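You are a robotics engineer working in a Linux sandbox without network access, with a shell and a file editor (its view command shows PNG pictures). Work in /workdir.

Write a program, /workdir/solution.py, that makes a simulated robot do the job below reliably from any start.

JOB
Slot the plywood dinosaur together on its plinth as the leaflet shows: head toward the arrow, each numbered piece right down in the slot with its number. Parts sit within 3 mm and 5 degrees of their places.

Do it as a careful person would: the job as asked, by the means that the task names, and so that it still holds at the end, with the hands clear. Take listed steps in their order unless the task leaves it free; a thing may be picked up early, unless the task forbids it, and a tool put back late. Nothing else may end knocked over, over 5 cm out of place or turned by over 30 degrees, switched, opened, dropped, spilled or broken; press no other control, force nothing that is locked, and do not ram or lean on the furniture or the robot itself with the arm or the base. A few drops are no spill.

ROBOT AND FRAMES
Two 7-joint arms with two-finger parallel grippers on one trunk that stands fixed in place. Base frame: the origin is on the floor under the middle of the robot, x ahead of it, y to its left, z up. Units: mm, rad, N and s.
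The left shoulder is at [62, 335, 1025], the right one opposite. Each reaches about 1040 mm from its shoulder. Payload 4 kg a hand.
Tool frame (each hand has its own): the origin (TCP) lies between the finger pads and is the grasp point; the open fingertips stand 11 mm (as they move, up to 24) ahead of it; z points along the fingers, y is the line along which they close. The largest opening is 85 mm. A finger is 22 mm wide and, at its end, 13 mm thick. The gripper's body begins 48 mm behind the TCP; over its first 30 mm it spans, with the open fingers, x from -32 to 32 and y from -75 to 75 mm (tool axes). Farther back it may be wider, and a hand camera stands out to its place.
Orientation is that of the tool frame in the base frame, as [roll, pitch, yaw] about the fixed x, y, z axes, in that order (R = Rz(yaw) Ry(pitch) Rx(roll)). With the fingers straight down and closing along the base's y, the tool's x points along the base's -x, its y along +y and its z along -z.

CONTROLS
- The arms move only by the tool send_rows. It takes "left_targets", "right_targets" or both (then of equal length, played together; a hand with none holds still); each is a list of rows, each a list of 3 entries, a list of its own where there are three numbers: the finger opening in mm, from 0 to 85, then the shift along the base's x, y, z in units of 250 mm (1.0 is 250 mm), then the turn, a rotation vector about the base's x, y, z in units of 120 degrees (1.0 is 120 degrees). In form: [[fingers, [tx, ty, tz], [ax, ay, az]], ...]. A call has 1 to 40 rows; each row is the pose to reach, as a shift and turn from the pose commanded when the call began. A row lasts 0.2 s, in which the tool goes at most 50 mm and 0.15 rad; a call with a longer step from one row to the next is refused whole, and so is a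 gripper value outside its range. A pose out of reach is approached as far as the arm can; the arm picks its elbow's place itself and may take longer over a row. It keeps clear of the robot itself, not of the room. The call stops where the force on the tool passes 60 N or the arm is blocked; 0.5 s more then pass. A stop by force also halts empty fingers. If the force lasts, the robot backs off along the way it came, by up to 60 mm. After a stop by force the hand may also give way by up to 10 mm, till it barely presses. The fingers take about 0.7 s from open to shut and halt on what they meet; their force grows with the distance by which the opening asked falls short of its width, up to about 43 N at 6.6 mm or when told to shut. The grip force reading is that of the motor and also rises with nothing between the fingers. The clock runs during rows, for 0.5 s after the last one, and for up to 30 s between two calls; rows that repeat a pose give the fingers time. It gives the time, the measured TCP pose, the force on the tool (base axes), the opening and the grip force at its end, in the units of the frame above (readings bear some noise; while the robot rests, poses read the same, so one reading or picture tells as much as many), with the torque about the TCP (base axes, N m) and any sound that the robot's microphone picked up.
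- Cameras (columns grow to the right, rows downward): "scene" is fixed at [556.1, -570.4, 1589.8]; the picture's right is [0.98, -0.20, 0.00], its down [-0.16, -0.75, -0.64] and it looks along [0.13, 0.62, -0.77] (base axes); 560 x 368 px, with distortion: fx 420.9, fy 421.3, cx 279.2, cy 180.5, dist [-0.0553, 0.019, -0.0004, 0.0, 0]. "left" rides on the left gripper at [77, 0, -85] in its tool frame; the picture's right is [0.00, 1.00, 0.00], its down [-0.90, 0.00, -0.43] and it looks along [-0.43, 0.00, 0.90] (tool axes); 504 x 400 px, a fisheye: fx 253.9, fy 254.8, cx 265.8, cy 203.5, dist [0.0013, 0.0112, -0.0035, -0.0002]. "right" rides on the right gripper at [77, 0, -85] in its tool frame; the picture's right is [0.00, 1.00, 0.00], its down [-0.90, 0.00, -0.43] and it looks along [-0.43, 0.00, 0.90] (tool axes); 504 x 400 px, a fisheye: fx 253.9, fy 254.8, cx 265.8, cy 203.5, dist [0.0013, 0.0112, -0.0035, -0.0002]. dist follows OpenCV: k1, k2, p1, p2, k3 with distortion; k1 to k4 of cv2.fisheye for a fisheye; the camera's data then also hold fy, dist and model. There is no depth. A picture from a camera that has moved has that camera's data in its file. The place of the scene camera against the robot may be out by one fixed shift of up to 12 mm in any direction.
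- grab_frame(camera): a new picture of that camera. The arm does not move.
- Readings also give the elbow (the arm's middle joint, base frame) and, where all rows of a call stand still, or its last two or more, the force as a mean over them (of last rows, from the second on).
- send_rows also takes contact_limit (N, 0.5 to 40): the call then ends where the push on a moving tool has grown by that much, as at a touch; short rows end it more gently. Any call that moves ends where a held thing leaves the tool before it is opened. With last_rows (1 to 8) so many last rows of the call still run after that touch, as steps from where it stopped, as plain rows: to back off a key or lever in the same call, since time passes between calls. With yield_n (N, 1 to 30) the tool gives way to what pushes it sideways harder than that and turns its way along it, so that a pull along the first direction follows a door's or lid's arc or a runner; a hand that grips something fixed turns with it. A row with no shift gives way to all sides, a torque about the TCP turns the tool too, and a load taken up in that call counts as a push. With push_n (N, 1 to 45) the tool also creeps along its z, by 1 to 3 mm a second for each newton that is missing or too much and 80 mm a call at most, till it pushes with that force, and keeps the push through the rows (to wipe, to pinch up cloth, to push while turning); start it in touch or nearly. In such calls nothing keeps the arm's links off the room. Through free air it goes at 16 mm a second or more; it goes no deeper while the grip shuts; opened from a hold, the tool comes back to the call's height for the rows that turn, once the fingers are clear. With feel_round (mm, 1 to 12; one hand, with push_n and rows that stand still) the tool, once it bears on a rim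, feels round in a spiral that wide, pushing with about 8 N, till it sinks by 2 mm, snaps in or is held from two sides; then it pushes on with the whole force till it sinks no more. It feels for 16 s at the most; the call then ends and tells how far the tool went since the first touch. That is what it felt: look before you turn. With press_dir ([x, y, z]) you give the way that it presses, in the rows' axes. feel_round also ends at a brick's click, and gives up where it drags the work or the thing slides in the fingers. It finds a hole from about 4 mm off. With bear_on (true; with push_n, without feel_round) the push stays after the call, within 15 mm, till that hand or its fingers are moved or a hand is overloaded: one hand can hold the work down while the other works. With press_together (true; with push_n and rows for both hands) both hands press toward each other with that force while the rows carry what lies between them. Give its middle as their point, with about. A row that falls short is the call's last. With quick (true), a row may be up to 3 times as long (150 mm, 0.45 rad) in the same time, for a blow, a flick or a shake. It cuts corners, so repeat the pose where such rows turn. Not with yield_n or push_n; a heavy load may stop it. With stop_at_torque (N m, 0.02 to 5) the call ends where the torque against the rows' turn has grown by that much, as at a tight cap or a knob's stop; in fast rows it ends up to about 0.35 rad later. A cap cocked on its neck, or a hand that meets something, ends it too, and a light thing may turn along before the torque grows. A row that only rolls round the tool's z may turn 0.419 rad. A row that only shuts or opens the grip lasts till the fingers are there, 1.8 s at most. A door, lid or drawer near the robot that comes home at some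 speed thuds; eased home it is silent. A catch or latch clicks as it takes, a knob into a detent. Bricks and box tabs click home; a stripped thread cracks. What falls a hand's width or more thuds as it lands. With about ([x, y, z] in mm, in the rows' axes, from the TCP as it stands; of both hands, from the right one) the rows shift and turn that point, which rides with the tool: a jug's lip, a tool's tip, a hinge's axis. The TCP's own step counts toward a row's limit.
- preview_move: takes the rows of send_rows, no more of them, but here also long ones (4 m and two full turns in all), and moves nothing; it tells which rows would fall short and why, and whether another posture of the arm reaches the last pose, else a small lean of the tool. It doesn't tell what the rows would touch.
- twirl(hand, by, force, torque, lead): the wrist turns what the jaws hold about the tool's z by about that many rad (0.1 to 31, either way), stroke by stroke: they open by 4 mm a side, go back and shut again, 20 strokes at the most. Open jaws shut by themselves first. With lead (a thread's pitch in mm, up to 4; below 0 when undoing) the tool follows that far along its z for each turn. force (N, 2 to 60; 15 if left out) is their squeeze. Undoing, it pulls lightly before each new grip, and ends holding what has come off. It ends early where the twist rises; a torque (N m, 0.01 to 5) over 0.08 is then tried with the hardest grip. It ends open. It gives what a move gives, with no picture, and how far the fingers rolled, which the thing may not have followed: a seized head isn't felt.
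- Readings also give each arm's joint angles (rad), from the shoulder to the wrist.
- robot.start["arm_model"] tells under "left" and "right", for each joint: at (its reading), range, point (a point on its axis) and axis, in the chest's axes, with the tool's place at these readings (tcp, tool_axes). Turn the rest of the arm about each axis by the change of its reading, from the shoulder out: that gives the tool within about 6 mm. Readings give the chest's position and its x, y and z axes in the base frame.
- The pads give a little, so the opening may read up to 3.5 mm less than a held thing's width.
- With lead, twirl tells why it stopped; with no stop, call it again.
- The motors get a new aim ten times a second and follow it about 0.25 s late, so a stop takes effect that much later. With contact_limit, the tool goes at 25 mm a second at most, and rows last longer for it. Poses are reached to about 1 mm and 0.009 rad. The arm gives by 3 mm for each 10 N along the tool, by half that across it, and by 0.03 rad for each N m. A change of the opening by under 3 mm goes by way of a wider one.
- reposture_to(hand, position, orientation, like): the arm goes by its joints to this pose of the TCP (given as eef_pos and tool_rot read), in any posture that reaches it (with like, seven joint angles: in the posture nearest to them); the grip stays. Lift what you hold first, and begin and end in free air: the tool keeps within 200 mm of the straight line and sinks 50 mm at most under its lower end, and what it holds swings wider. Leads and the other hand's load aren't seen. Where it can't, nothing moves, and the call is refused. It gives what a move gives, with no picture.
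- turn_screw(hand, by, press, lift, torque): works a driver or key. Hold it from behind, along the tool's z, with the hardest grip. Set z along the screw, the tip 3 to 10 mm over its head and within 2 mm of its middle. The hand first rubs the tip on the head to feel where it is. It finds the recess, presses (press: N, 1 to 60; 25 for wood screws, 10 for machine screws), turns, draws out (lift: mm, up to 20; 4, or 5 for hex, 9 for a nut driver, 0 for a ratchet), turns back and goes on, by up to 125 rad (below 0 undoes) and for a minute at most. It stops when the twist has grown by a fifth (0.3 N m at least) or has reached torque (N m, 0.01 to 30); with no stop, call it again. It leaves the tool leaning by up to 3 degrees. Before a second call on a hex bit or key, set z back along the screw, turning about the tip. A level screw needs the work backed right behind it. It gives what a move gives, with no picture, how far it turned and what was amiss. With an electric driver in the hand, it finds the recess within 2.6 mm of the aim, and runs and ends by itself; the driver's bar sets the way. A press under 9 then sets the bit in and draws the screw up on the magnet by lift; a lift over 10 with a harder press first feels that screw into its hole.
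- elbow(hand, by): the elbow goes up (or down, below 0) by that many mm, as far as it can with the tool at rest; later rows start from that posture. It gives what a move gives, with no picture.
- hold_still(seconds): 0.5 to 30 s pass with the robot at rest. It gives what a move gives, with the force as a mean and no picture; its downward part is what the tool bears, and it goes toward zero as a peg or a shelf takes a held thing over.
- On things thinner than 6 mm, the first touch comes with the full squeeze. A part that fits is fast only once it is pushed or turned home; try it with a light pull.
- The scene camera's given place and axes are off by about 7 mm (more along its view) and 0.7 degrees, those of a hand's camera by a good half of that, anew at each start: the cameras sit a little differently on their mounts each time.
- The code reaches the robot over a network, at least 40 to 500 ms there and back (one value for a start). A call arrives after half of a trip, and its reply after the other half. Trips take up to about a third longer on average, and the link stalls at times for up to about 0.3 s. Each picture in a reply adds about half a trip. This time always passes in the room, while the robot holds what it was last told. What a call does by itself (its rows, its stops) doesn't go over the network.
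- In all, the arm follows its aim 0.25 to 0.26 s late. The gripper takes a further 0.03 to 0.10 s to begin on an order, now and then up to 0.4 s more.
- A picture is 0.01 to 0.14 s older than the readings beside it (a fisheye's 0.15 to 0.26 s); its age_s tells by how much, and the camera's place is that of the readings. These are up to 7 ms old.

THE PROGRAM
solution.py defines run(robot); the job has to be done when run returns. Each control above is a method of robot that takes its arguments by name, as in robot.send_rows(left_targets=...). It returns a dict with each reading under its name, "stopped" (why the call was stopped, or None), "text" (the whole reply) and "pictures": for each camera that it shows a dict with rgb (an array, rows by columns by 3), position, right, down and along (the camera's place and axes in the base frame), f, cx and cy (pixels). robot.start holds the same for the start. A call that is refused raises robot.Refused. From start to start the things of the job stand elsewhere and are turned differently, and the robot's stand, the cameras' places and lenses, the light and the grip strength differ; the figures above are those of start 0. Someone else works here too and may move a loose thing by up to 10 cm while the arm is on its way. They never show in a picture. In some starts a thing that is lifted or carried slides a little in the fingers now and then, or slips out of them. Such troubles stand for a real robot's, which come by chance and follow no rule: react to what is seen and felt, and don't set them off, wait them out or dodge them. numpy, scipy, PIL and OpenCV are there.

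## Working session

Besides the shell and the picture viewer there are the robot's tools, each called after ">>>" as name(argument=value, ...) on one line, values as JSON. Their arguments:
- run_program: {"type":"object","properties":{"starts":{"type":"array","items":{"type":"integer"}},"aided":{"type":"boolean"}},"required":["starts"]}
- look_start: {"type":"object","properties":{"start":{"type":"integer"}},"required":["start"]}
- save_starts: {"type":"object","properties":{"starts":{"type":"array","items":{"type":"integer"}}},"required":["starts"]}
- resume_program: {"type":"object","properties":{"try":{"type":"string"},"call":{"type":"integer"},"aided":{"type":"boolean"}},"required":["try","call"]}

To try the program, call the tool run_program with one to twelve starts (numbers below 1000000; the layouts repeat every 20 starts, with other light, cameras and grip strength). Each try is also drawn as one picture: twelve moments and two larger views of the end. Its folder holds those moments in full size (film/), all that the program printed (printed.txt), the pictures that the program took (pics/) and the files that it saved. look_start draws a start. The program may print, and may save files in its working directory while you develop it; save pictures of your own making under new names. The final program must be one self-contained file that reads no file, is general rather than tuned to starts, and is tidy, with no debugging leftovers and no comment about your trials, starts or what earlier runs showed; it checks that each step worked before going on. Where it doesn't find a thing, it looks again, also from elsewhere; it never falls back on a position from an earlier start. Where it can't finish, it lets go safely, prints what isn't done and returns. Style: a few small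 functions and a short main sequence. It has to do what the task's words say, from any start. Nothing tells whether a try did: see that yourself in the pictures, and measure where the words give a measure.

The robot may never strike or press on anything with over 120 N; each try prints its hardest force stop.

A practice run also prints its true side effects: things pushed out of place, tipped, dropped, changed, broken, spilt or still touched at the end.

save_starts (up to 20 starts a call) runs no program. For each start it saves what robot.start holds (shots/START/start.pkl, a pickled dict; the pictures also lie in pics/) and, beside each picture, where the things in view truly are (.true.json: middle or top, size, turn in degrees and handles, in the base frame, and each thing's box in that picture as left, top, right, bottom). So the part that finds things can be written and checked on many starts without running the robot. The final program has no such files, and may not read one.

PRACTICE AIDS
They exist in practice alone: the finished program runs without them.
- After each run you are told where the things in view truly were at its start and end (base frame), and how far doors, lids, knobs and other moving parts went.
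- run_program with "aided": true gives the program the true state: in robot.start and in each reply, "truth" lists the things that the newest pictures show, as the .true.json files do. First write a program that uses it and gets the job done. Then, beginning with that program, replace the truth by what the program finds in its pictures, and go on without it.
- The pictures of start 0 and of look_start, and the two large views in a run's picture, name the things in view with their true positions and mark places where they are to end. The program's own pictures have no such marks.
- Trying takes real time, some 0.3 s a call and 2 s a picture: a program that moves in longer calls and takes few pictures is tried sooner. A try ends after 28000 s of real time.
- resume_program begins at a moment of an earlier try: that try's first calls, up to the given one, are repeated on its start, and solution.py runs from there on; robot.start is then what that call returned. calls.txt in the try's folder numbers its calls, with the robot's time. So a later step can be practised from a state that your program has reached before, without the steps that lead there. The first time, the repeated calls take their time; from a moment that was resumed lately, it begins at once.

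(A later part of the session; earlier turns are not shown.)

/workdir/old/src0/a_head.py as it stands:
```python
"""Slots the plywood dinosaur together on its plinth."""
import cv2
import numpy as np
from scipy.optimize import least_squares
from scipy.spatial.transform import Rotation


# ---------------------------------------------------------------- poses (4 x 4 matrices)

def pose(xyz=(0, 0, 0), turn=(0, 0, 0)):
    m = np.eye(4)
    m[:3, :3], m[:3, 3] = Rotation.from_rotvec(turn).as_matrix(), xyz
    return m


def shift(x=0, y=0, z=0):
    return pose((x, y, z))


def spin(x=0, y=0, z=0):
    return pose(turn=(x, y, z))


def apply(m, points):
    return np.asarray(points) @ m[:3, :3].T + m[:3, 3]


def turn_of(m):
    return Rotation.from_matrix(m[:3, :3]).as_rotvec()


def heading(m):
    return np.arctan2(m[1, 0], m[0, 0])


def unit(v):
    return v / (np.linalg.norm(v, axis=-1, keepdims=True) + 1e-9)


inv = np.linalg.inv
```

View /workdir/v/a.png

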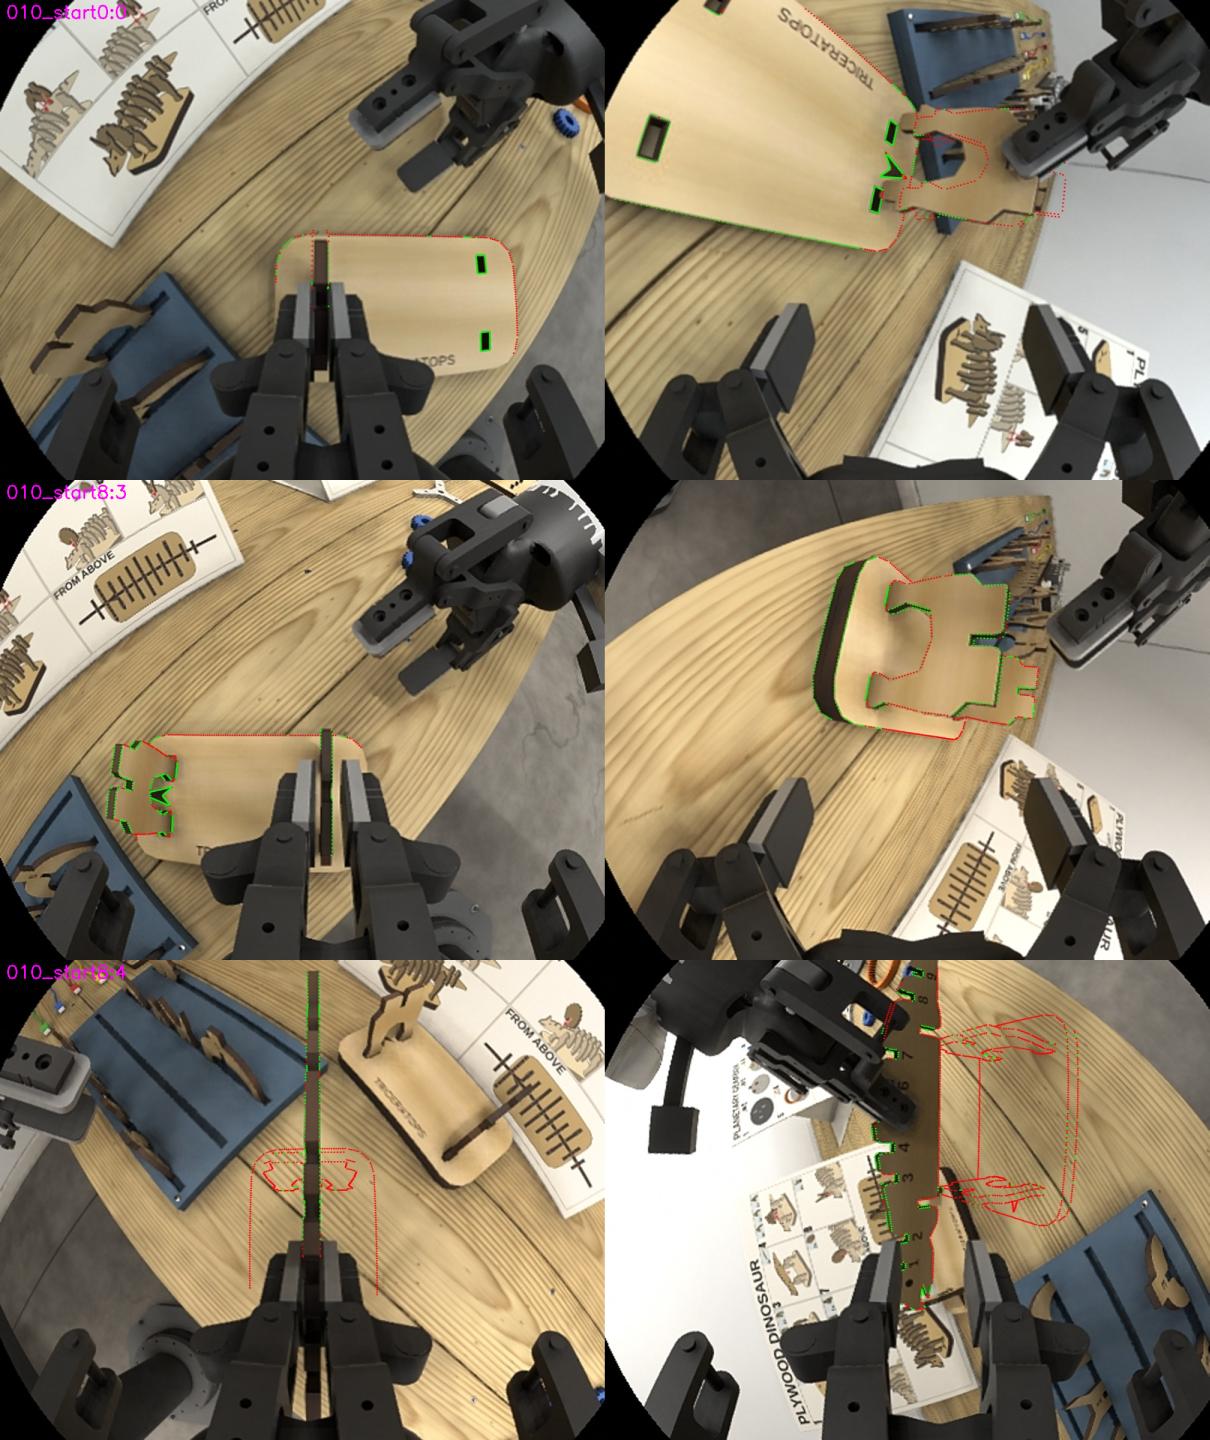

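```bash
cd /workdir && ls && wc -l src/*.py dev_log.py && cat src/a_head.py src/b_vision.py
```

```text
base.py
cal0.py
cal17R.npy
dev_log.py
e1.py
e2.py
e3.py
fits.py
ik.py
lib.py
mv.py
old
pics
pics.py
runs
shape0.py
shape1.py
shape2.py
shape3.py
shape4.py
shape5.py
sheet.py
shots
showposes.pkl
solution.py
src
start0
t1.py
tab.py
v
views.pkl
x1.py
   74 src/a_head.py
  174 src/b_vision.py
   90 src/c_kit.py
   76 src/d_hands.py
  112 src/e_setup.py
  174 src/f_job.py
   43 dev_log.py
  743 total
"""Slots the plywood dinosaur together on its plinth.

Lengths are in mm and poses are 4 x 4 matrices. A piece's own frame has its origin in the middle of its
lower edge, x across and y up; the model's lies on the plinth's top, with x toward the tail and z up.
"""
from functools import reduce

import cv2
import numpy as np
from numpy import pi, radians
from numpy.linalg import inv, norm
from scipy.spatial.transform import Rotation


# ---------------------------------------------------------------- poses

def pose(xyz=(0, 0, 0), turn=(0, 0, 0)):
    m = np.eye(4)
    m[:3, :3], m[:3, 3] = cv2.Rodrigues(np.array(turn, float))[0], xyz
    return m


def shift(x=0, y=0, z=0):
    return pose((x, y, z))


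def spin(x=0, y=0, z=0):
    return pose(turn=(x, y, z))


def apply(m, points):
    return np.asarray(points) @ m[:3, :3].T + m[:3, 3]


def place_of(m):
    return m[:3, 3]


def turn_of(m):
    return Rotation.from_matrix(m[:3, :3]).as_rotvec()


def heading_of(m):
    return np.arctan2(m[1, 0], m[0, 0])


def distance(a, b):
    return norm(place_of(a) - place_of(b))


def between(a, b, part):
    at = spin(*part * turn_of(b @ inv(a))) @ a
    at[:3, 3] = place_of(a) + part * (place_of(b) - place_of(a))
    return at


def unit(v):
    return v / (norm(v, axis=-1, keepdims=True) + 1e-9)


class Play:
    """An unknown shift and turn, of about so many mm along and rad about each axis; fit() finds it."""

    def __init__(self, mm, rad):
        self.spread = np.r_[np.broadcast_to(mm, 3), np.broadcast_to(rad, 3)]
        self.x = np.zeros(6)


def resolve(chain):
    """The pose at the end of a chain of poses and Plays."""
    links = [pose(*np.split(link.x * link.spread, 2)) if isinstance(link, Play) else link for link in chain]
    return reduce(np.matmul, links, np.eye(4))


# ---------------------------------------------------------------- seeing

class Slab:
    """An outline in the x-y plane (anticlockwise), drawn out along z; marks are dark patches on its top."""

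    def __init__(self, outline, thick=6.0, marks=()):
        self.outline, self.thick = np.array(outline, float), thick
        self.rim = self.samples([self.outline], 2.0)
        self.marks = self.samples([np.array(mark, float)[::-1] for mark in marks], 1.0)
        self.low = np.append(self.outline.min(0), -thick / 2)
        self.high = np.append(self.outline.max(0), thick / 2)
        solid = np.zeros((2 * (self.high - self.low)[1::-1] + 2).astype(int), np.uint8)
        cv2.fillPoly(solid, [np.int32(16 * (self.outline - self.low[:2]))], 1, shift=3)
        self.solid = cv2.erode(solid, np.ones((3, 3)), borderValue=0) > 0

    @staticmethod
    def samples(loops, step):
        """Points along the loops, and the outward normal at each."""
        rows = []
        for loop in loops:
            for a, b in zip(loop, np.roll(loop, -1, 0)):
                n = int(norm(b - a) / step + 0.3)
                dx, dy = unit(b - a)
                rows += [[*(a + (b - a) * (k + 1) / (n + 1)), 0, dy, -dx, 0] for k in range(n)]
        return np.hsplit(np.reshape(rows, (-1, 6)), 2)

    def hides(self, eye, points):
        """Which points lie behind this slab as seen from the eye (all in its own frame)."""
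        ray = points - eye + 1e-9
        a, b = (self.low - eye) / ray, (self.high - eye) / ray
        enter = np.maximum(np.minimum(a, b).max(1), 0)
        leave = np.minimum(np.maximum(a, b).min(1), 1 - 1 / norm(ray, axis=1))
        hidden = enter < leave
        along = np.linspace(enter[hidden], leave[hidden], 10)[..., None]
        cells = (2 * (eye + along * ray[hidden] - self.low) + 0.5).astype(int)
        hidden[hidden] = self.solid[cells[..., 1], cells[..., 0]].any(0)
        return hidden

    def edges(self, eye, thinnest):
        """The edges that face the eye: points, ways across them toward the darker side, and channels.

        The cut walls are burnt dark (channel 0); a face with no wall in sight ends where the wood's colour does (1).
        """
        near = np.array([0, 0, np.sign(eye[2])])
        points, normals = self.rim
        far = norm(eye - points, axis=1)
        wall = self.thick * ((eye - points) * normals).sum(1) > thinnest * far ** 2
        face = ~wall & (abs(eye[2]) > self.thick / 2 + 0.15 * far)
        sets = [(points[wall], normals[wall], side, -side, 0) for side in (near, -near)]
        sets += [(points[face], normals[face], near, normals[face], 1), (*self.marks, near, self.marks[1], 0)]
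        rows = np.vstack([np.c_[p + side * self.thick / 2, np.cross([0, 0, 1], n), way + 0 * p, np.full(len(p), channel)]
                          for p, n, side, way, channel in sets])
        points, tangents, ways, channels = np.hsplit(rows, [3, 6, 9])
        across = unit(np.cross(tangents, points - eye))
        return points, across * np.sign((across * ways).sum(1))[:, None], channels[:, 0].astype(int)


class Picture:
    """One picture of a hand camera; eye is the chain to the camera's pose, hands the slabs that stand in the way."""

    def __init__(self, data, lens, hands):
        self.data, self.hands = data, hands
        given = Rotation.from_matrix(np.c_[data["right"], data["down"], data["along"]])
        self.eye = [pose(data["position"], given.as_rotvec()), lens]
        r, g, b = np.moveaxis(np.float32(data["rgb"]), 2, 0)
        level = cv2.GaussianBlur((r + g + b) / 3, (0, 0), 12) + 15
        self.channels = np.dstack([(g + b) / 2, r - b]) / level[..., None]
        lit = cv2.dilate(np.uint8(r + g + b > 12), np.ones((3, 3)))
        self.inside = np.float32(cv2.erode(lit, np.ones((13, 13)), borderValue=0))

    def project(self, points):
        x, y, z = np.moveaxis(apply(inv(resolve(self.eye)), points), -1, 0)
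        r = np.hypot(x, y) + 1e-9
        angle, data = np.arctan2(r, z), self.data
        scale = angle * np.polyval([*data["dist"][::-1], 1], angle ** 2) / r
        return np.stack([data["f"] * x * scale + data["cx"], data["fy"] * y * scale + data["cy"]], -1)

    def read(self, image, points):
        """The image's values where a grid of points shows."""
        return cv2.remap(image, np.float32(self.project(points)), None, cv2.INTER_LINEAR)

    def shows(self, points, slabs=()):
        """Which points lie in the picture, and not behind a hand or one of these (slab, pose)."""
        eye = place_of(resolve(self.eye))
        seen = self.read(self.inside, points[None])[0] > 0.5
        for slab, at in [*slabs, *self.hands]:
            seen &= ~slab.hides(apply(inv(at), eye), apply(inv(at), points))
        return seen

    def match(self, slab, at, others, reach):
        """Looks for the slab's edges within reach (pixels) of where they should be.

        Gives their points, how they move in the picture (pixels per mm), by how much they miss, and weights.
        """
        points, across, channels = slab.edges(apply(inv(at), place_of(resolve(self.eye))), 1.5 / self.data["f"])
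        points, across = apply(at, points), across @ at[:3, :3].T
        seen = self.shows(points, [(slab, at)])
        seen &= self.shows(points + 0.8 * across, others) & self.shows(points - 0.8 * across, others)
        points, across, channels, rows = points[seen], across[seen], channels[seen], np.arange(seen.sum())
        if not seen.any():
            return points, across, np.zeros(0), np.zeros(0)
        scale = norm(self.project(points + across) - self.project(points), axis=1)[:, None]
        steps = np.arange(-reach - 1.5, reach + 1.6, 0.5)
        profile = self.read(self.channels, points[:, None] + steps[:, None] * (across / scale)[:, None])[rows, :, channels]
        fall, steps = profile[:, :-4] - profile[:, 4:], steps[3:-3]
        peak = (fall[:, 1:-1] >= fall[:, :-2]) & (fall[:, 1:-1] > fall[:, 2:])
        best = np.argmax(peak * np.minimum(fall[:, 1:-1], 0.3) / (1 + (steps / reach) ** 2), 1)
        a, b, c = (fall[rows, best + k] for k in range(3))
        miss = steps[best] + np.clip(0.25 * (a - c) / np.minimum(a - 2 * b + c, -1e-6), -0.25, 0.25)
        return points, across * scale, miss, peak[rows, best] * np.clip((b - 0.05) / 0.12, 0, 1)


def leverage(chain, plays, points, pulls):
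    """How many pixels the edge points move for each number of each Play."""
    slopes = np.zeros((len(points), len(plays), 6))
    for k, link in enumerate(chain):
        if isinstance(link, Play):
            at = resolve(chain[:k + 1])
            turning = np.cross(points - place_of(at), pulls)
            slopes[:, plays.index(link)] = np.c_[pulls @ at[:3, :3], turning @ at[:3, :3]] * link.spread
    return slopes.reshape(len(points), 6 * len(plays))


def fit(pictures, things, reaches=(5, 3, 2, 1.5), others=()):
    """Sets the Plays in the chains of the things (slab, chain) and cameras so that the edges fit the pictures.

    Gives for each thing the share of its edges that were found in place.
    """
    chains = [chain for _, chain in things] + [picture.eye for picture in pictures]
    plays = list({id(link): link for chain in chains for link in chain if isinstance(link, Play)}.values())
    for reach in reaches:
        slabs, rows = [(slab, resolve(chain)) for slab, chain in things], []
        for picture in pictures:
            for k, (_, chain) in enumerate(things):
                points, pulls, miss, weight = picture.match(*slabs[k], [*slabs[:k], *slabs[k + 1:], *others], reach)
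                slopes = leverage(chain, plays, points, pulls) - leverage(picture.eye, plays, points, pulls)
                rows.append((slopes, miss, weight, np.full(len(miss), k)))
        slopes, miss, weight, owner = map(np.concatenate, zip(*rows))
        x, step = np.concatenate([play.x for play in plays]), np.zeros(6 * len(plays))
        for width in (reach, 0.5 * reach, 0.3 * reach, 0.3 * reach):
            trusted = slopes.T * weight / (1 + ((miss - slopes @ step) / width) ** 2)
            step = np.linalg.solve(trusted @ slopes + np.eye(len(x)), trusted @ miss - x)
        for play, value in zip(plays, (x + step).reshape(-1, 6)):
            play.x = value
    found = weight * (abs(miss - slopes @ step) < 0.8)
    return np.bincount(owner, found, len(things)) / (np.bincount(owner, minlength=len(things)) + 10)


def grid(plane, span, cell):
    x, y = np.meshgrid(*(np.arange(-n, n + 1) * cell for n in np.int32(np.ceil(np.divide(span, cell)))))
    return apply(plane, np.dstack([x, y, 0 * x]))


def search(picture, slab, plane, span, turns=(0,), cell=1.0):
    """Where in the plane, within span of its origin, the slab's face fits the picture: (score, pose) for each turn."""
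    radius = int(norm(slab.outline, axis=1).max() / cell + 2)
    points = grid(plane @ shift(z=slab.thick / 2), np.add(span, radius * cell), cell)
    red = cv2.GaussianBlur(picture.read(picture.channels @ np.float32([1, 0.7]), points), (0, 0), 1)
    slopes = np.dstack(np.gradient(red)[::-1]) * picture.read(picture.inside, points)[..., None]
    slopes /= norm(slopes, axis=2, keepdims=True) + 0.02
    middle, found = (np.array(red.shape[::-1]) - 1) / 2 - radius, []
    for turn in turns:
        edge, normals = (apply(spin(z=turn), np.vstack(both))[:, :2] for both in zip(slab.rim, slab.marks))
        template = np.zeros((2 * radius + 1, 2 * radius + 1, 2), np.float32)
        np.add.at(template, tuple(np.int32(np.rint(edge / cell) + radius).T[::-1]), -normals / len(edge))
        _, score, _, where = cv2.minMaxLoc(cv2.matchTemplate(slopes, template, cv2.TM_CCORR))
        found.append((score, plane @ shift(*(where - middle) * cell) @ spin(z=turn)))
    return found


def best(scored, count):
    return sorted(scored, key=lambda entry: -entry[0])[:count]
```

```bash
cd /workdir && cat src/c_kit.py src/d_hands.py
```

```text
# ---------------------------------------------------------------- the kit, as cut

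def notch(x, floor, left, right):
    """A slot's outline, walked from its left lip to its right one; the lips stand at these heights."""
    lean = 4 * np.sign(floor - left)
    return [(x - 4.7, left), (x - 3.2, left + lean), (x - 3.2, floor),
            (x + 3.2, floor), (x + 3.2, right + lean), (x + 4.7, right)]


def mirrored(half):
    return [*half, *[(-x, y) for x, y in half[::-1] if x]]


def oval(wide, high, end):
    """A slightly squared ellipse, from (wide, 0) up to where x is end."""
    angles = np.linspace(0, np.arccos((end / wide) ** 1.1), 9)
    return list(zip(wide * np.cos(angles) ** (1 / 1.1), high * np.sin(angles) ** (1 / 1.1)))


def rib(wide, floor):
    arch = oval(wide - 11, floor - 15, 4.7)[::-1] if floor > 20 else [(4.7, 0)]
    return mirrored(notch(0, floor, 0, arch[0][1])[3:5] + arch + oval(wide, floor + 14.4, 8) + [(8, floor + 28)])


def legs(foot, wide):
    toe = [(-12, 44), (-6, 26), (-10, 15.5), (-10, 12), (-6, 12), (-6, 1.5), (-4.5, 0),
           (4.5, 0), (6, 1.5), (6, 12), (11, 12), (11, 16), (7, 24)]
    hip = [(wide, 48), (wide, 66), (wide - 8, 73), (wide - 8, 87)]
    return mirrored([(0, 48)] + [(foot + x, y) for x, y in toe] + hip + notch(0, 70, 87, 87)[:2:-1])


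def frill():
    return mirrored(notch(0, 16, 0, 0)[3:] + [(20, 0), (37.7, 16.1), (43, 22.9), (38.9, 30.4), (41.3, 38.4), (34.8, 43.8),
                                              (34, 52.3), (26, 55), (22.4, 62.6), (13.8, 62.3), (8, 67.7), (0, 65)])


def horns():
    return mirrored(notch(0, 14, 0, 0)[3:] + [(15, 0), (15, 30), (21, 44), (23, 66), (14, 48), (6, 34), (0, 34)])


def spine():
    def slots(*numbers):
        return [point for number in numbers for point in notch(*SLOTS[number])[::-1]]

    head = [(-131, 35), (-140.3, 50.3), (-143.3, 30.9), (-153.3, 20.8), (-155.5, 9.3), (-146.3, 14.7), (-129.5, 13.2),
            (-146.9, 7), (-129, 3), (-103, 3), (-91, 7), (-79, 0)]
    under = notch(-63, 18, 0, 0) + notch(63, 18, 0, 0) + [(78, 0), (89, 3), (155, 3), (157, 7)]
    return head + under + slots(9, 8) + [(63, 43)] + slots(7, 6, 5, 4, 3) + [(-63, 42)] + slots(2, 1)


def plinth():
    corners = [(73, 30), (-73, 30), (-73, -30), (73, -30)]
    outline = [(x + 22 * np.cos(a), y + 22 * np.sin(a))
               for k, (x, y) in enumerate(corners) for a in radians(90 * k + np.arange(0, 91, 30))]
    mortises = [np.add([(-4.3, -7.3), (4.3, -7.3), (4.3, 7.3), (-4.3, 7.3)], middle)
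                for middle in [(-63, -22), (-63, 22), (63, -30), (63, 30)]]
    return Slab(outline, 18, mortises + [[(-90, 0), (-61, -8), (-70, 0), (-61, 8)]])


class Piece:
    """A piece: its seat in the model, the fingertips' place on it, and from what height it drops into its slot."""

    def __init__(self, name, outline, seat, tips, drop):
        self.name, self.slab, self.seat, self.tips, self.drop = name, Slab(outline), seat, tips, drop


def crosswise(x, z):
    return shift(x, 0, z) @ spin(z=pi / 2) @ spin(x=pi / 2)


def numbered(number, name, outline, floor, tips):
    x, spine_floor, *lips = SLOTS[number]
    return Piece(f"{name} ({number})", outline, crosswise(x, 40 + spine_floor - floor), tips, max(lips) - spine_floor + 18)


SLOTS = {1: (-109, 29, 40.5, 41.4), 2: (-87, 26, 39.5, 39.5), 3: (-42, 34, 45.8, 47.5), 4: (-21, 37, 49.3, 49.8),
         5: (0, 39, 51.5, 51.8), 6: (21, 38, 50.6, 50.3), 7: (42, 35, 48.5, 46.9), 8: (87, 23, 37.4, 34.6),
         9: (109, 16, 30.5, 27)}
RIBS = [(3, "shoulder rib", 30, 32.3), (4, "chest rib", 38, 42.3), (5, "belly rib", 45, 49), (6, "flank rib", 34, 37.2),
        (7, "loin rib", 26, 27.3), (8, "large tail bone", 20, 18.15), (9, "small tail bone", 15, 14)]
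PLINTH = plinth()
RACK = Slab([(-100, -175), (100, -175), (100, 175), (-100, 175)], 14)
LEGS = [Piece("fore legs", legs(22, 31), crosswise(-63, -12), (0, 60), 12),
        Piece("hind legs", legs(30, 40), crosswise(63, -12), (0, 60), 12)]
SPINE = Piece("spine", spine(), shift(z=40) @ spin(x=pi / 2), (0, 25), 35)
KIT = [*LEGS, SPINE,
       *[numbered(number, name, rib(wide, floor), floor, (0, floor + 15.5)) for number, name, wide, floor in RIBS],
       numbered(2, "frill", frill(), 16, (0, 40)), numbered(1, "horns", horns(), 14, (-7, 36))]


# ---------------------------------------------------------------- the hands

class Trouble(Exception):
    """A step that didn't work."""


def aim(point, heading, tilt=0.0):
    """The tool at this point, its camera toward the heading and its fingers tilted that way from straight down."""
    return shift(*point) @ spin(z=heading) @ spin(y=-tilt) @ spin(x=pi)


def view(point, away, heading, tilt, roll=0.0):
    """The tool's pose for its camera to see this point, clear of the fingers, along the line that aim() gives."""
    return aim(point, heading, tilt) @ spin(z=roll) @ shift(z=-away) @ spin(y=radians(10)) @ shift(-77, 0, 85)


class Hand:
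    """An arm with its gripper and camera; at is where the tool reads, told where it is taken to be commanded."""

    def __init__(self, robot, name):
        self.robot, self.name, self.opening = robot, name, 85.0
        self.lens, self.other = Play(4, 0.007), None
        self.read(robot.start)

    def read(self, reply):
        turn = Rotation.from_euler("xyz", reply[f"{self.name}_tool_rot"]).as_rotvec()
        self.at = self.told = pose(reply[f"{self.name}_eef_pos"], turn)
        self.width = reply[f"{self.name}_grip_width"]

    def move(self, *path, step=45, **options):
        """Sends the tool through these poses; tells whether it was stopped on the way."""
        rows = []
        for start, end in zip([self.told, *path], path):
            count = int(max(distance(start, end) / step, norm(turn_of(end @ inv(start))) / 0.14)) + 1
            for part in range(1, count + 1):
                at = between(start, end, part / count)
                rows.append([self.opening, ((place_of(at) - place_of(self.told)) / 250).tolist(),
                             (turn_of(at @ inv(self.told)) / radians(120)).tolist()])
        reply = self.robot.send_rows(**{f"{self.name}_targets": rows + rows[-1:]}, **options)
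        self.read(reply)
        if not reply["stopped"] and distance(self.at, path[-1]) < 3:
            self.told = between(path[-1], self.at, 0.3)
        return bool(reply["stopped"])

    def go(self, *path, **options):
        """Like move, through free air: the tool has to arrive."""
        for _ in range(3):
            stopped = self.move(*path, **options)
            if distance(self.at, path[-1]) < 3:
                return
            path = path if stopped else path[-1:]
        raise Trouble(f"the {self.name} hand didn't get to its place")

    def swing(self, goal, posture):
        """Goes by the joints, to the posture most like this one."""
        angles = Rotation.from_matrix(goal[:3, :3]).as_euler("xyz")
        self.read(self.robot.reposture_to(hand=self.name, position=place_of(goal).tolist(),
                                          orientation=angles.tolist(), like=list(posture)))

    def grip(self, opening):
        self.opening = float(opening)
        self.move(self.told)

    def body(self):
        """The gripper as slabs with their poses."""
        gap, at = self.width / 2, self.at @ spin(z=pi / 2) @ spin(x=pi / 2)
        tip = 25 - 0.15 * self.width
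        finger = [(gap - 1, tip), (gap - 1, -15), (0, -40), (0, -60), (72, -60), (gap + 30, -25), (gap + 15, -8), (gap + 14, tip)]
        palm = Slab([(-75, -48), (-75, -250), (75, -250), (75, -48)], 70)
        return [(Slab(finger, 26), at), (Slab(finger, 26), at @ spin(y=pi)), (palm, at)]

    def look(self):
        data = self.robot.grab_frame(camera=self.name)["pictures"][self.name]
        return Picture(data, self.lens, self.body() + self.other.body())
```

```bash
cd /workdir && cat src/e_setup.py src/f_job.py dev_log.py lib.py pics.py fits.py ik.py; ls runs
```

```text
# ---------------------------------------------------------------- getting ready

TABLE = 740
UPRIGHT = (0, 0.7, 0, 1.5, 0, 0.9, 0)
SIDELONG = (0, 1, 0.45, 1.4, 1.7, -1.5, 0.7)


def overview(hand, y):
    hand.swing(aim((560, y, TABLE + 250), 0, radians(20)), UPRIGHT)
    return hand.look()


def rack_in(picture):
    """The pose of the blue rack's top, if the picture shows all of it."""
    points = grid(shift(*place_of(resolve(picture.eye))[:2], TABLE + RACK.thick), (300, 450), 2)
    blue = np.uint8(picture.read(picture.channels[..., 1], points) < -0.15)
    blue = cv2.morphologyEx(cv2.morphologyEx(blue, cv2.MORPH_OPEN, np.ones((3, 3))), cv2.MORPH_CLOSE, np.ones((15, 15)))
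    for contour in cv2.findContours(blue, cv2.RETR_EXTERNAL, cv2.CHAIN_APPROX_SIMPLE)[0]:
        middle, size, angle = cv2.minAreaRect(np.float32(points[contour[:, 0, 1], contour[:, 0, 0], :2]))
        if np.allclose(sorted(size), 2 * RACK.high[:2], atol=20):
            return shift(*middle, TABLE + RACK.thick) @ spin(z=radians((angle + 45) % 90 - 45))


def find_rack(hand):
    for y in (200, 100, 300, 400):
        rack = rack_in(overview(hand, y))
        if rack is not None:
            return rack
    raise Trouble("the rack isn't in sight")


def find_plinth(hand, near):
    """The model's pose, from a look down on the table round this y."""
    for y in (near, near - 120, near + 80):
        picture, found = overview(hand, y), []
        plane = shift(660, y, TABLE + PLINTH.thick / 2)
        for _, at in best(search(picture, PLINTH, plane, (200, 240), radians(np.arange(0, 360, 3)), 2), 5):
            chain = [at, Play((4, 4, 0), (0, 0, 0.05))]
            found.append((fit([picture], [(PLINTH, chain)])[0], resolve(chain) @ shift(z=PLINTH.thick / 2)))
        share, model = best(found, 1)[0]
        print("plinth", share, place_of(model), np.degrees(heading_of(model)))  # DEV
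        if share > 0.3:
            return model
    raise Trouble("the plinth isn't in sight")


def upright_over(model, point):
    """The tool straight down over this point of the model, its fingers in line with the plinth."""
    return aim(apply(model, point), heading_of(model) % pi - pi / 2)


def drag_plinth(hand, model, goal):
    """Slides the plinth to this place with the open fingertips pressed on it; gives its new pose."""
    top, way = upright_over(model, (0, 0, 11)), shift(*(goal - place_of(model))[:2])
    hand.opening = 85.0
    hand.go(shift(z=110) @ top, shift(z=8) @ top)
    hand.move(shift(z=-6) @ top, step=3, contact_limit=5)
    hand.move(hand.told, hand.told, push_n=15)
    hand.move(way @ hand.told, step=20, push_n=15)
    hand.go(way @ shift(z=90) @ top)
    return way @ model


def turn_plinth(hand, model, angle):
    """Turns the plinth by about this angle, pushing one end of a long side round the other end."""
    def swung(end, part):
        return model @ shift(x=-70 * end) @ spin(z=angle * part) @ shift(x=70 * end) @ inv(model)

    end = min((1, -1), key=lambda end: apply(swung(end, 1), place_of(model)) @ [0.3, 1, 0])
    side = -end * np.sign(angle)
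    touch, clear = (upright_over(model, (60 * end, side * y, 14)) for y in (63, 80))
    hand.opening = 0.0
    hand.go(shift(z=90) @ clear, shift(z=20) @ clear)
    if not hand.move(clear, step=5, contact_limit=6):
        hand.move(touch, *[swung(end, part) @ touch for part in np.linspace(0.1, 1, 10)], step=12)
        hand.go(swung(end, 1) @ clear)
    hand.go(shift(z=100) @ hand.told)


def bring_plinth(hand, rack):
    """Brings the plinth beside the rack, where both hands reach every slot; gives the model's pose."""
    goal = rack @ shift(-51, -286, PLINTH.thick - RACK.thick) @ spin(z=radians(228))
    clearing = apply(rack, (-45, -320, 0))
    for _ in range(12):
        model = find_plinth(hand, clearing[1])
        angle = turn_of(goal @ inv(model))[2]
        if abs(angle) > radians(5):
            if norm(place_of(model) - clearing) > 30:
                model = drag_plinth(hand, model, clearing)
            turn_plinth(hand, model, np.clip(angle, -1.1, 1.1))
        elif distance(model, goal) > 10:
            drag_plinth(hand, model, place_of(goal))
        else:
            return model
    raise Trouble("the plinth wouldn't come to the working place")


def calibrate(hand, model, heading):
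    """Finds how the hand's camera sits on its mount, from four looks at the plinth; gives the model's pose."""
    pictures = []
    for turn, roll in [(0, 90), (-45, 0), (45, 0), (0, -90)]:
        hand.swing(view(place_of(model), 230, heading + radians(turn), radians(30), radians(roll)), UPRIGHT)
        pictures.append(hand.look())
    chain = [model, Play((6, 6, 2), (0, 0, 0.03)), shift(z=-PLINTH.thick / 2)]
    share = fit(pictures, [(PLINTH, chain)], (12, 8, 5, 3, 2, 1.5))[0]
    print("calibrate", share, place_of(resolve(chain[:2])), hand.lens.x * hand.lens.spread * [1, 1, 1, 1000, 1000, 1000])  # DEV
    if share < 0.3:
        raise Trouble("the plinth isn't where it was seen")
    hand.lens = resolve([hand.lens])
    return resolve(chain[:2])


# ---------------------------------------------------------------- the pieces in the rack

SHOULDERS = {"left": (62, 335, 1025), "right": (62, -335, 1025)}


def standing(picture, piece, at, rack, lean=0.01):
    """How well a piece that stands in the rack about here fits the picture, and its pose."""
    foot = at.copy()
    foot[2, 3] = place_of(rack)[2] - 8
    chain = [foot, Play((3, 0.7, 1.5), (lean, 0.005, 0.005))]
    share = fit([picture], [(piece.slab, chain)], others=[(RACK, rack @ shift(z=-RACK.thick / 2))])[0]
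    return share, resolve(chain)


def rack_view(hand, point, rack, away):
    hand.opening = 26.0
    hand.go(view(point, away, heading_of(rack), radians(40), pi / 2))
    return hand.look()


def survey(hand, rack, pieces):
    """Finds the pieces in the rack's grooves by their shapes; gives their poses."""
    hand.swing(view(apply(rack, (-56, 0, 20)), 260, heading_of(rack), radians(40), pi / 2), UPRIGHT)
    guesses = {piece: [] for piece in pieces}
    for x, y in [(-56, 110), (-56, 0), (-56, -110), (56, -110), (56, 0), (56, 110)]:
        picture = rack_view(hand, apply(rack, (x, y, 25)), rack, 220)
        for piece in pieces:
            for groove in (x - 28, x + 28):
                plane = rack @ shift(groove, y, -8) @ spin(z=-pi / 2) @ spin(x=pi / 2)
                guesses[piece] += [(*search(picture, piece.slab, plane, (70, 6))[0], picture)]
    fits = [(*standing(picture, piece, at, rack), piece) for piece in pieces for _, at, picture in best(guesses[piece], 4)]
    found = {}
    for share, at, piece in best(fits, len(fits)):
        if share > 0.35 and piece not in found and all(distance(at, taken) > 25 for taken in found.values()):
            found[piece] = at
            print("  survey", piece.name, round(share, 2), place_of(at))  # DEV
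    return found


def grip_on(piece, tilt):
    """The tool's pose in the piece's frame; the spine is held from its tail's side."""
    side = spin(y=pi) if piece is SPINE else np.eye(4)
    return shift(*piece.tips) @ side @ spin(z=tilt) @ spin(x=pi / 2) @ shift(z=-24)


def reachable_grip(hand, piece, places):
    """The least tilted grip with which the wrist stays in reach at all these poses of the piece."""
    for tilt in radians(np.arange(20, 51, 5)):
        grip = grip_on(piece, tilt)
        if all(norm(apply(at @ grip, (0, 0, -310)) - SHOULDERS[hand.name]) < 712 for at in places):
            break
    return grip


def raised(at, height):
    return shift(z=height - place_of(at)[2]) @ at


def pick(hand, piece, at, grip, height):
    """Takes the piece from the rack and lifts its lower edge to this height."""
    hand.opening = 26.0
    above = at @ shift(y=piece.slab.high[1] - piece.tips[1] + 15) @ grip
    hand.go(raised(above, max(place_of(above)[2], TABLE + 140)), above)
    if hand.move(at @ grip, step=8, contact_limit=8):
        raise Trouble(f"something is in the way of the {piece.name}")
    hand.grip(0)
    print("  picked", piece.name, hand.width, place_of(hand.at) - place_of(at @ grip))  # DEV
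    if not 4 < hand.width < 8:
        raise Trouble(f"the fingers missed the {piece.name}")
    hand.go(shift(z=15) @ at @ grip, step=8)
    hand.go(raised(at, height) @ grip)


# ---------------------------------------------------------------- the model

def watch(hand, model, point):
    """Sets the idle hand so that its camera sees this point of the model."""
    if hand.name == "right":
        return view(apply(model, point), 180, heading_of(model) - radians(160), radians(60), -pi / 2)
    return view(apply(model, point), 230, heading_of(model) + pi / 2, radians(55), pi / 2)


def sight(holder, model, built, piece, loose):
    """Fits the model and one more piece to both hands' pictures.

    Gives the model's pose, the piece's seat as its supports really stand, the piece's pose and how well both fit.
    """
    pictures = [holder.look(), holder.other.look()]
    pictures[0].eye.append(Play(0.6, 0.001))
    pictures[1].eye.append(Play(1.5, 0.003))
    base = [model, Play((4, 4, 0.5), (0.001, 0.001, 0.02))]
    chains = {part: [*base, part.seat, Play((0.4, 0.3, 0.7), (0.015, 0.004, 0.008))] for part in built}
    things = [(PLINTH, [*base, shift(z=-PLINTH.thick / 2)]), *[(part.slab, chains[part]) for part in built], (piece.slab, loose)]
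    shares = fit(pictures, things, (8, 5, 3, 2, 1.5))
    model = resolve(base)
    supports = [] if piece in LEGS else LEGS if piece is SPINE else [SPINE]
    seats = [resolve(chains[part]) @ inv(part.seat) @ piece.seat for part in supports] or [model @ piece.seat]
    seat = between(seats[0], seats[-1], 0.5)
    DEV(pictures, things, shares)  # DEV
    return model, seat, resolve(loose), shares


def insert(hand, piece, grip, model, built):
    """Lowers the held piece into its slot; gives the model's pose."""
    for attempt in range(4):
        hand.go(model @ piece.seat @ shift(y=piece.drop + 20) @ grip)
        in_hand = [hand.at @ inv(grip) @ shift(*piece.tips), Play((2, 5, 0.2), (0.004, 0.004, 0.04)), inv(shift(*piece.tips))]
        model, seat, held, shares = sight(hand, model, built, piece, in_hand)
        grip = inv(held) @ hand.at
        print("  sight", shares, "slide", in_hand[1].x * in_hand[1].spread * [1, 1, 1, 57, 57, 57], "model", place_of(model), "seat", place_of(inv(model @ piece.seat) @ seat))  # DEV
        hand.go(seat @ shift(y=piece.drop + 3) @ grip)
        print("  above", place_of(inv(seat) @ hand.at @ inv(grip)))  # DEV
        stopped = hand.move(seat @ shift(y=-3) @ grip, step=4, contact_limit=8)
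        short = place_of(inv(seat) @ hand.at @ inv(grip))
        print("  down", stopped, short, hand.robot.log[-1][2][hand.name + "_ft_force"])  # DEV
        if short[1] < 2.5:
            break
    hand.grip(9.5)
    hand.go(shift(z=piece.slab.high[1] - piece.tips[1] + 25) @ hand.told, step=12)
    loose = [seat, Play((1, 3, 1), (0.02, 0.01, 0.02))]
    model, seat, at, shares = sight(hand, model, built, piece, loose)
    print("  check", shares, place_of(inv(seat) @ at), np.degrees(turn_of(inv(seat) @ at)))  # DEV
    return model


def run(robot):
    left, right = Hand(robot, "left"), Hand(robot, "right")
    left.other, right.other = right, left
    right.swing(aim((500, -300, TABLE + 280), 0), UPRIGHT)
    rack = find_rack(left)
    model = bring_plinth(right, rack)
    calibrate(right, model, radians(30))
    right.swing(aim((500, -400, TABLE + 280), 0), UPRIGHT)
    model = calibrate(left, model, radians(-42))
    rack = find_rack(left)
    print("rack", place_of(rack), heading_of(rack))
    spots, built = survey(left, rack, KIT), []
    for piece in KIT:
        print(piece.name)
        hand = right if piece is SPINE else left
        at = spots.pop(piece)
        left.swing(view(apply(at, (0, 30, 0)), 260, heading_of(rack), radians(40), pi / 2), UPRIGHT)
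        share, at = standing(rack_view(left, apply(at, (0, 30, 0)), rack, 220), piece, at, rack, 0.05)
        print("  stands", share, place_of(at))
        tops = [place_of(there)[2] + part.slab.high[1] for part, there in [*spots.items(), *[(part, model @ part.seat) for part in built]]]
        height = max(tops) + 15
        grip = reachable_grip(hand, piece, [raised(at, height), raised(model @ piece.seat, height)])
        target = place_of(piece.seat) + [0, 0, piece.drop + 25]
        if piece is SPINE:
            left.swing(aim((520, 400, TABLE + 280), -pi / 2), UPRIGHT)
            right.swing(raised(at, height + 40) @ grip, UPRIGHT)
        elif built == [] or built[-1] is SPINE:
            right.swing(shift(z=60) @ watch(right, model, target), SIDELONG)
        if piece is not SPINE:
            right.go(watch(right, model, target))
        pick(hand, piece, at, grip, height)
        hand.go(raised(model @ piece.seat, height) @ grip)
        if hand.width < 3:
            print("DROPPED", piece.name)
            robot.grab_frame(camera="scene")
            hand.go(raised(hand.told, TABLE + 230))
            overview(left, place_of(rack)[1] - 100)
            print([t for t in robot.log[-1][2].get("truth", []) if t["tilt"] or t["name"].startswith(piece.name[:4])])
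            if piece in LEGS or piece is SPINE:
                return
            continue
        if piece is SPINE:
            left.swing(watch(left, model, target), UPRIGHT)
        model = insert(hand, piece, grip, model, built)
        built.append(piece)
        hand.go(raised(hand.told, TABLE + 200))
        if piece is SPINE:
            right.go(shift(-60, -120) @ right.told)
    left.swing(aim((500, 300, TABLE + 280), 0), UPRIGHT)


import pickle
class Logged:
    def __init__(s, robot):
        s.r, s.log, s.start, s.Refused = robot, [], robot.start, robot.Refused
    def __getattr__(s, name):
        def call(**kw):
            try:
                o = getattr(s.r, name)(**kw)
            except s.Refused as e:
                s.log.append((name, kw, str(e))); print('   REFUSED', name, e); raise
            s.log.append((name, kw, o))
            for l in o['text'].split('\n'):
                if any(w in l for w in ('reach', 'sound', 'heard', 'thud', 'click')): print('   !', len(s.log), l[:200])
            if o['stopped'] and 'as much as was asked' not in o['stopped']: print('   STOP', len(s.log), o['stopped'][:110])
            return o
        return call
    def truth(s, name):
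        for _, _, o in s.log[::-1]:
            for t in (o.get('truth') or []) if isinstance(o, dict) else []:
                if t['name'] == name: return t
_run = run
def run(robot):
    np.set_printoptions(suppress=True, linewidth=200, precision=2)
    robot = Logged(robot)
    try:
        _run(robot)
    finally:
        pickle.dump((robot.start, robot.log), open('log.pkl', 'wb'))
NDEV=[0]
def DEV(pictures, things, shares):
    ims=[]
    slabs=[(s,resolve(c)) for s,c in things]
    for pic in pictures:
        im=cv2.resize(pic.data['rgb'],None,fx=2,fy=2,interpolation=cv2.INTER_CUBIC)
        for k,(s,at) in enumerate(slabs):
            p,pull,miss,w=pic.match(s,at,[*slabs[:k],*slabs[k+1:]],1.5)
            if not len(p): continue
            for q,m,ww in zip((pic.project(p)+.5)*2-.5,miss,w):
                cv2.circle(im,tuple(np.int32(q*4)),3,(0,255,0) if abs(m)<.8 and ww>.3 else (255,0,0),-1,cv2.LINE_AA,2)
        ims.append(im)
    cv2.imwrite(f'fit{NDEV[0]:02d}.jpg',np.hstack(ims)[...,::-1],[cv2.IMWRITE_JPEG_QUALITY,92]); NDEV[0]+=1
import glob
exec(''.join(open(f).read() for f in sorted(glob.glob('/workdir/src/*.py'))))
import pickle
from PIL import Image
from sheet import sheet
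def overlay(pic,slabs,sc=3,crop=None,others=()):
    im=cv2.resize(pic.data['rgb'],None,fx=sc,fy=sc,interpolation=cv2.INTER_CUBIC); allp=[]
    for k,(s,at) in enumerate(slabs):
        p,pull,miss,w=pic.match(s,at,[*slabs[:k],*slabs[k+1:],*others],1.5)
        if not len(p): continue
        uv=(pic.project(p)+.5)*sc-.5; allp.append(uv)
        for q,m,ww in zip(uv,miss,w):
            cv2.circle(im,tuple(np.int32(q*4)),4,(0,255,0) if abs(m)<.8 and ww>.3 else (255,0,0),-1,cv2.LINE_AA,2)
    return im
import sys,pickle,numpy as np
from sheet import sheet
S,L=pickle.load(open(sys.argv[1]+'/log.pkl','rb'))
P=[(i,k,p) for i,(n,kw,o) in enumerate(L) if n=='grab_frame' for k,p in o['pictures'].items()]
sel=eval('P['+sys.argv[2]+']') if ':' in sys.argv[2] else [P[int(a)] for a in sys.argv[2].split(',')]
print(len(P),'pictures')
sheet([p['rgb'] for _,_,p in sel],'v/a.png',int(sys.argv[3]) if len(sys.argv)>3 else 3,float(sys.argv[4]) if len(sys.argv)>4 else 1.2,[f'{i} {k} {np.round(p["position"])}' for i,k,p in sel])
import sys,cv2,numpy as np
ims=[]
for a in sys.argv[2:]:
    r,k=a.rsplit(':',1); im=cv2.imread(f'runs/{r}/fit{int(k):02d}.jpg'); cv2.putText(im,a,(10,30),0,1,(255,0,255),2); ims.append(im)
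sc=float(sys.argv[1])
cv2.imwrite('v/a.png',cv2.resize(np.vstack(ims),None,fx=sc,fy=sc,interpolation=cv2.INTER_AREA))
from lib import *
from scipy.optimize import least_squares
AM=pickle.load(open('/workdir/shots/17/start.pkl','rb'))['arm_model']
def fk(h,q,all=False):
    m=AM[h]; T=shift(z=1025); P=[]
    for k in range(7):
        p=np.array(m['point'][k]); P.append(apply(T,p)); T=T@shift(*p)@spin(*unit(np.array(m['axis'][k]))*(q[k]-m['at'][k]))@shift(*-p)
    E=np.eye(4);E[:3,:3]=np.array(m['tool_axes']).T;E[:3,3]=m['tcp']
    return (T@E,P) if all else T@E
def ik(h,T,q0):
    lo,hi=np.array(AM[h]['range']).T
    def f(q):
        F=fk(h,q); return np.r_[place_of(F)-place_of(T),300*turn_of(F@inv(T)),0.3*(q-q0)]
    r=least_squares(f,np.clip(q0,lo+.01,hi-.01),bounds=(lo,hi)); return r.x,norm(r.fun[:6])
def show(tag,h,T,q0):
    q,e=ik(h,T,np.array(q0,float)); _,P=fk(h,q,True)
    print(f'{tag:22s}',h[0],'err %.1f'%e,q.round(2),'tcp',place_of(T).round(),'wrist',P[5].round(),'d',round(norm(P[5]-P[1])),'elbow',P[3].round()); return q
if __name__=='__main__':
  np.set_printoptions(suppress=True,linewidth=200)
  d=radians
  for c in (75,225):
    print('c',c)
    M=shift(620,c-281,758)@spin(z=d(228))
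    QL=[0.1,0.8,-0.1,1.3,0,1.0,1.3]; QR=[0,0.8,0,1.3,0,1.0,-0.6]
    show('rackfind','left',aim((557,200,994),0,d(20)),[0,.5,0,1.5,0,1,-.3])
    show('plinthfind','right',aim((557,-230,994),0,d(20)),QR)
    for y in (-110,0,110): show('survey','left',view((660,c+y,770),250,0,d(35),d(90)),QL)
    for x in (109,0,-109):
      show('watch','right',view(apply(M,(x,0,85)),180,d(68),d(60),d(-90)),[0.5,0.3,0,2.2,0,-0.5,0])
      show('insert','left',M@crosswise(x,130)@spin(z=d(20))@spin(x=pi/2),QL)
    show('watchspine','left',view(apply(M,(0,0,85)),230,d(-42),d(55),d(90)),[0,.3,0,2.2,0,-.5,1.5])
    show('watchspine0','left',view(apply(M,(0,0,85)),250,d(-42),d(50),0),[0,.3,0,2.2,0,-.5,0])
    show('spinepick','right',aim((643,c-14,791),d(90),d(35)),QR)
    show('spineup','right',aim((643,c-14,900),d(90),d(35)),QR)
    show('spineput','right',aim(apply(M,(14,0,130)),d(48),d(35)),QR)
    for h in (-120,-60,0,60,120,180): show('drag%d'%h,'right',aim((650,c-300,770),d(h)),QR)
002_start17
003_start17
004_start17
005_start17
006_start17
007_start17
008_start17
009_start17
010_start0
010_start1
010_start2
010_start4
010_start8
010_start9
```

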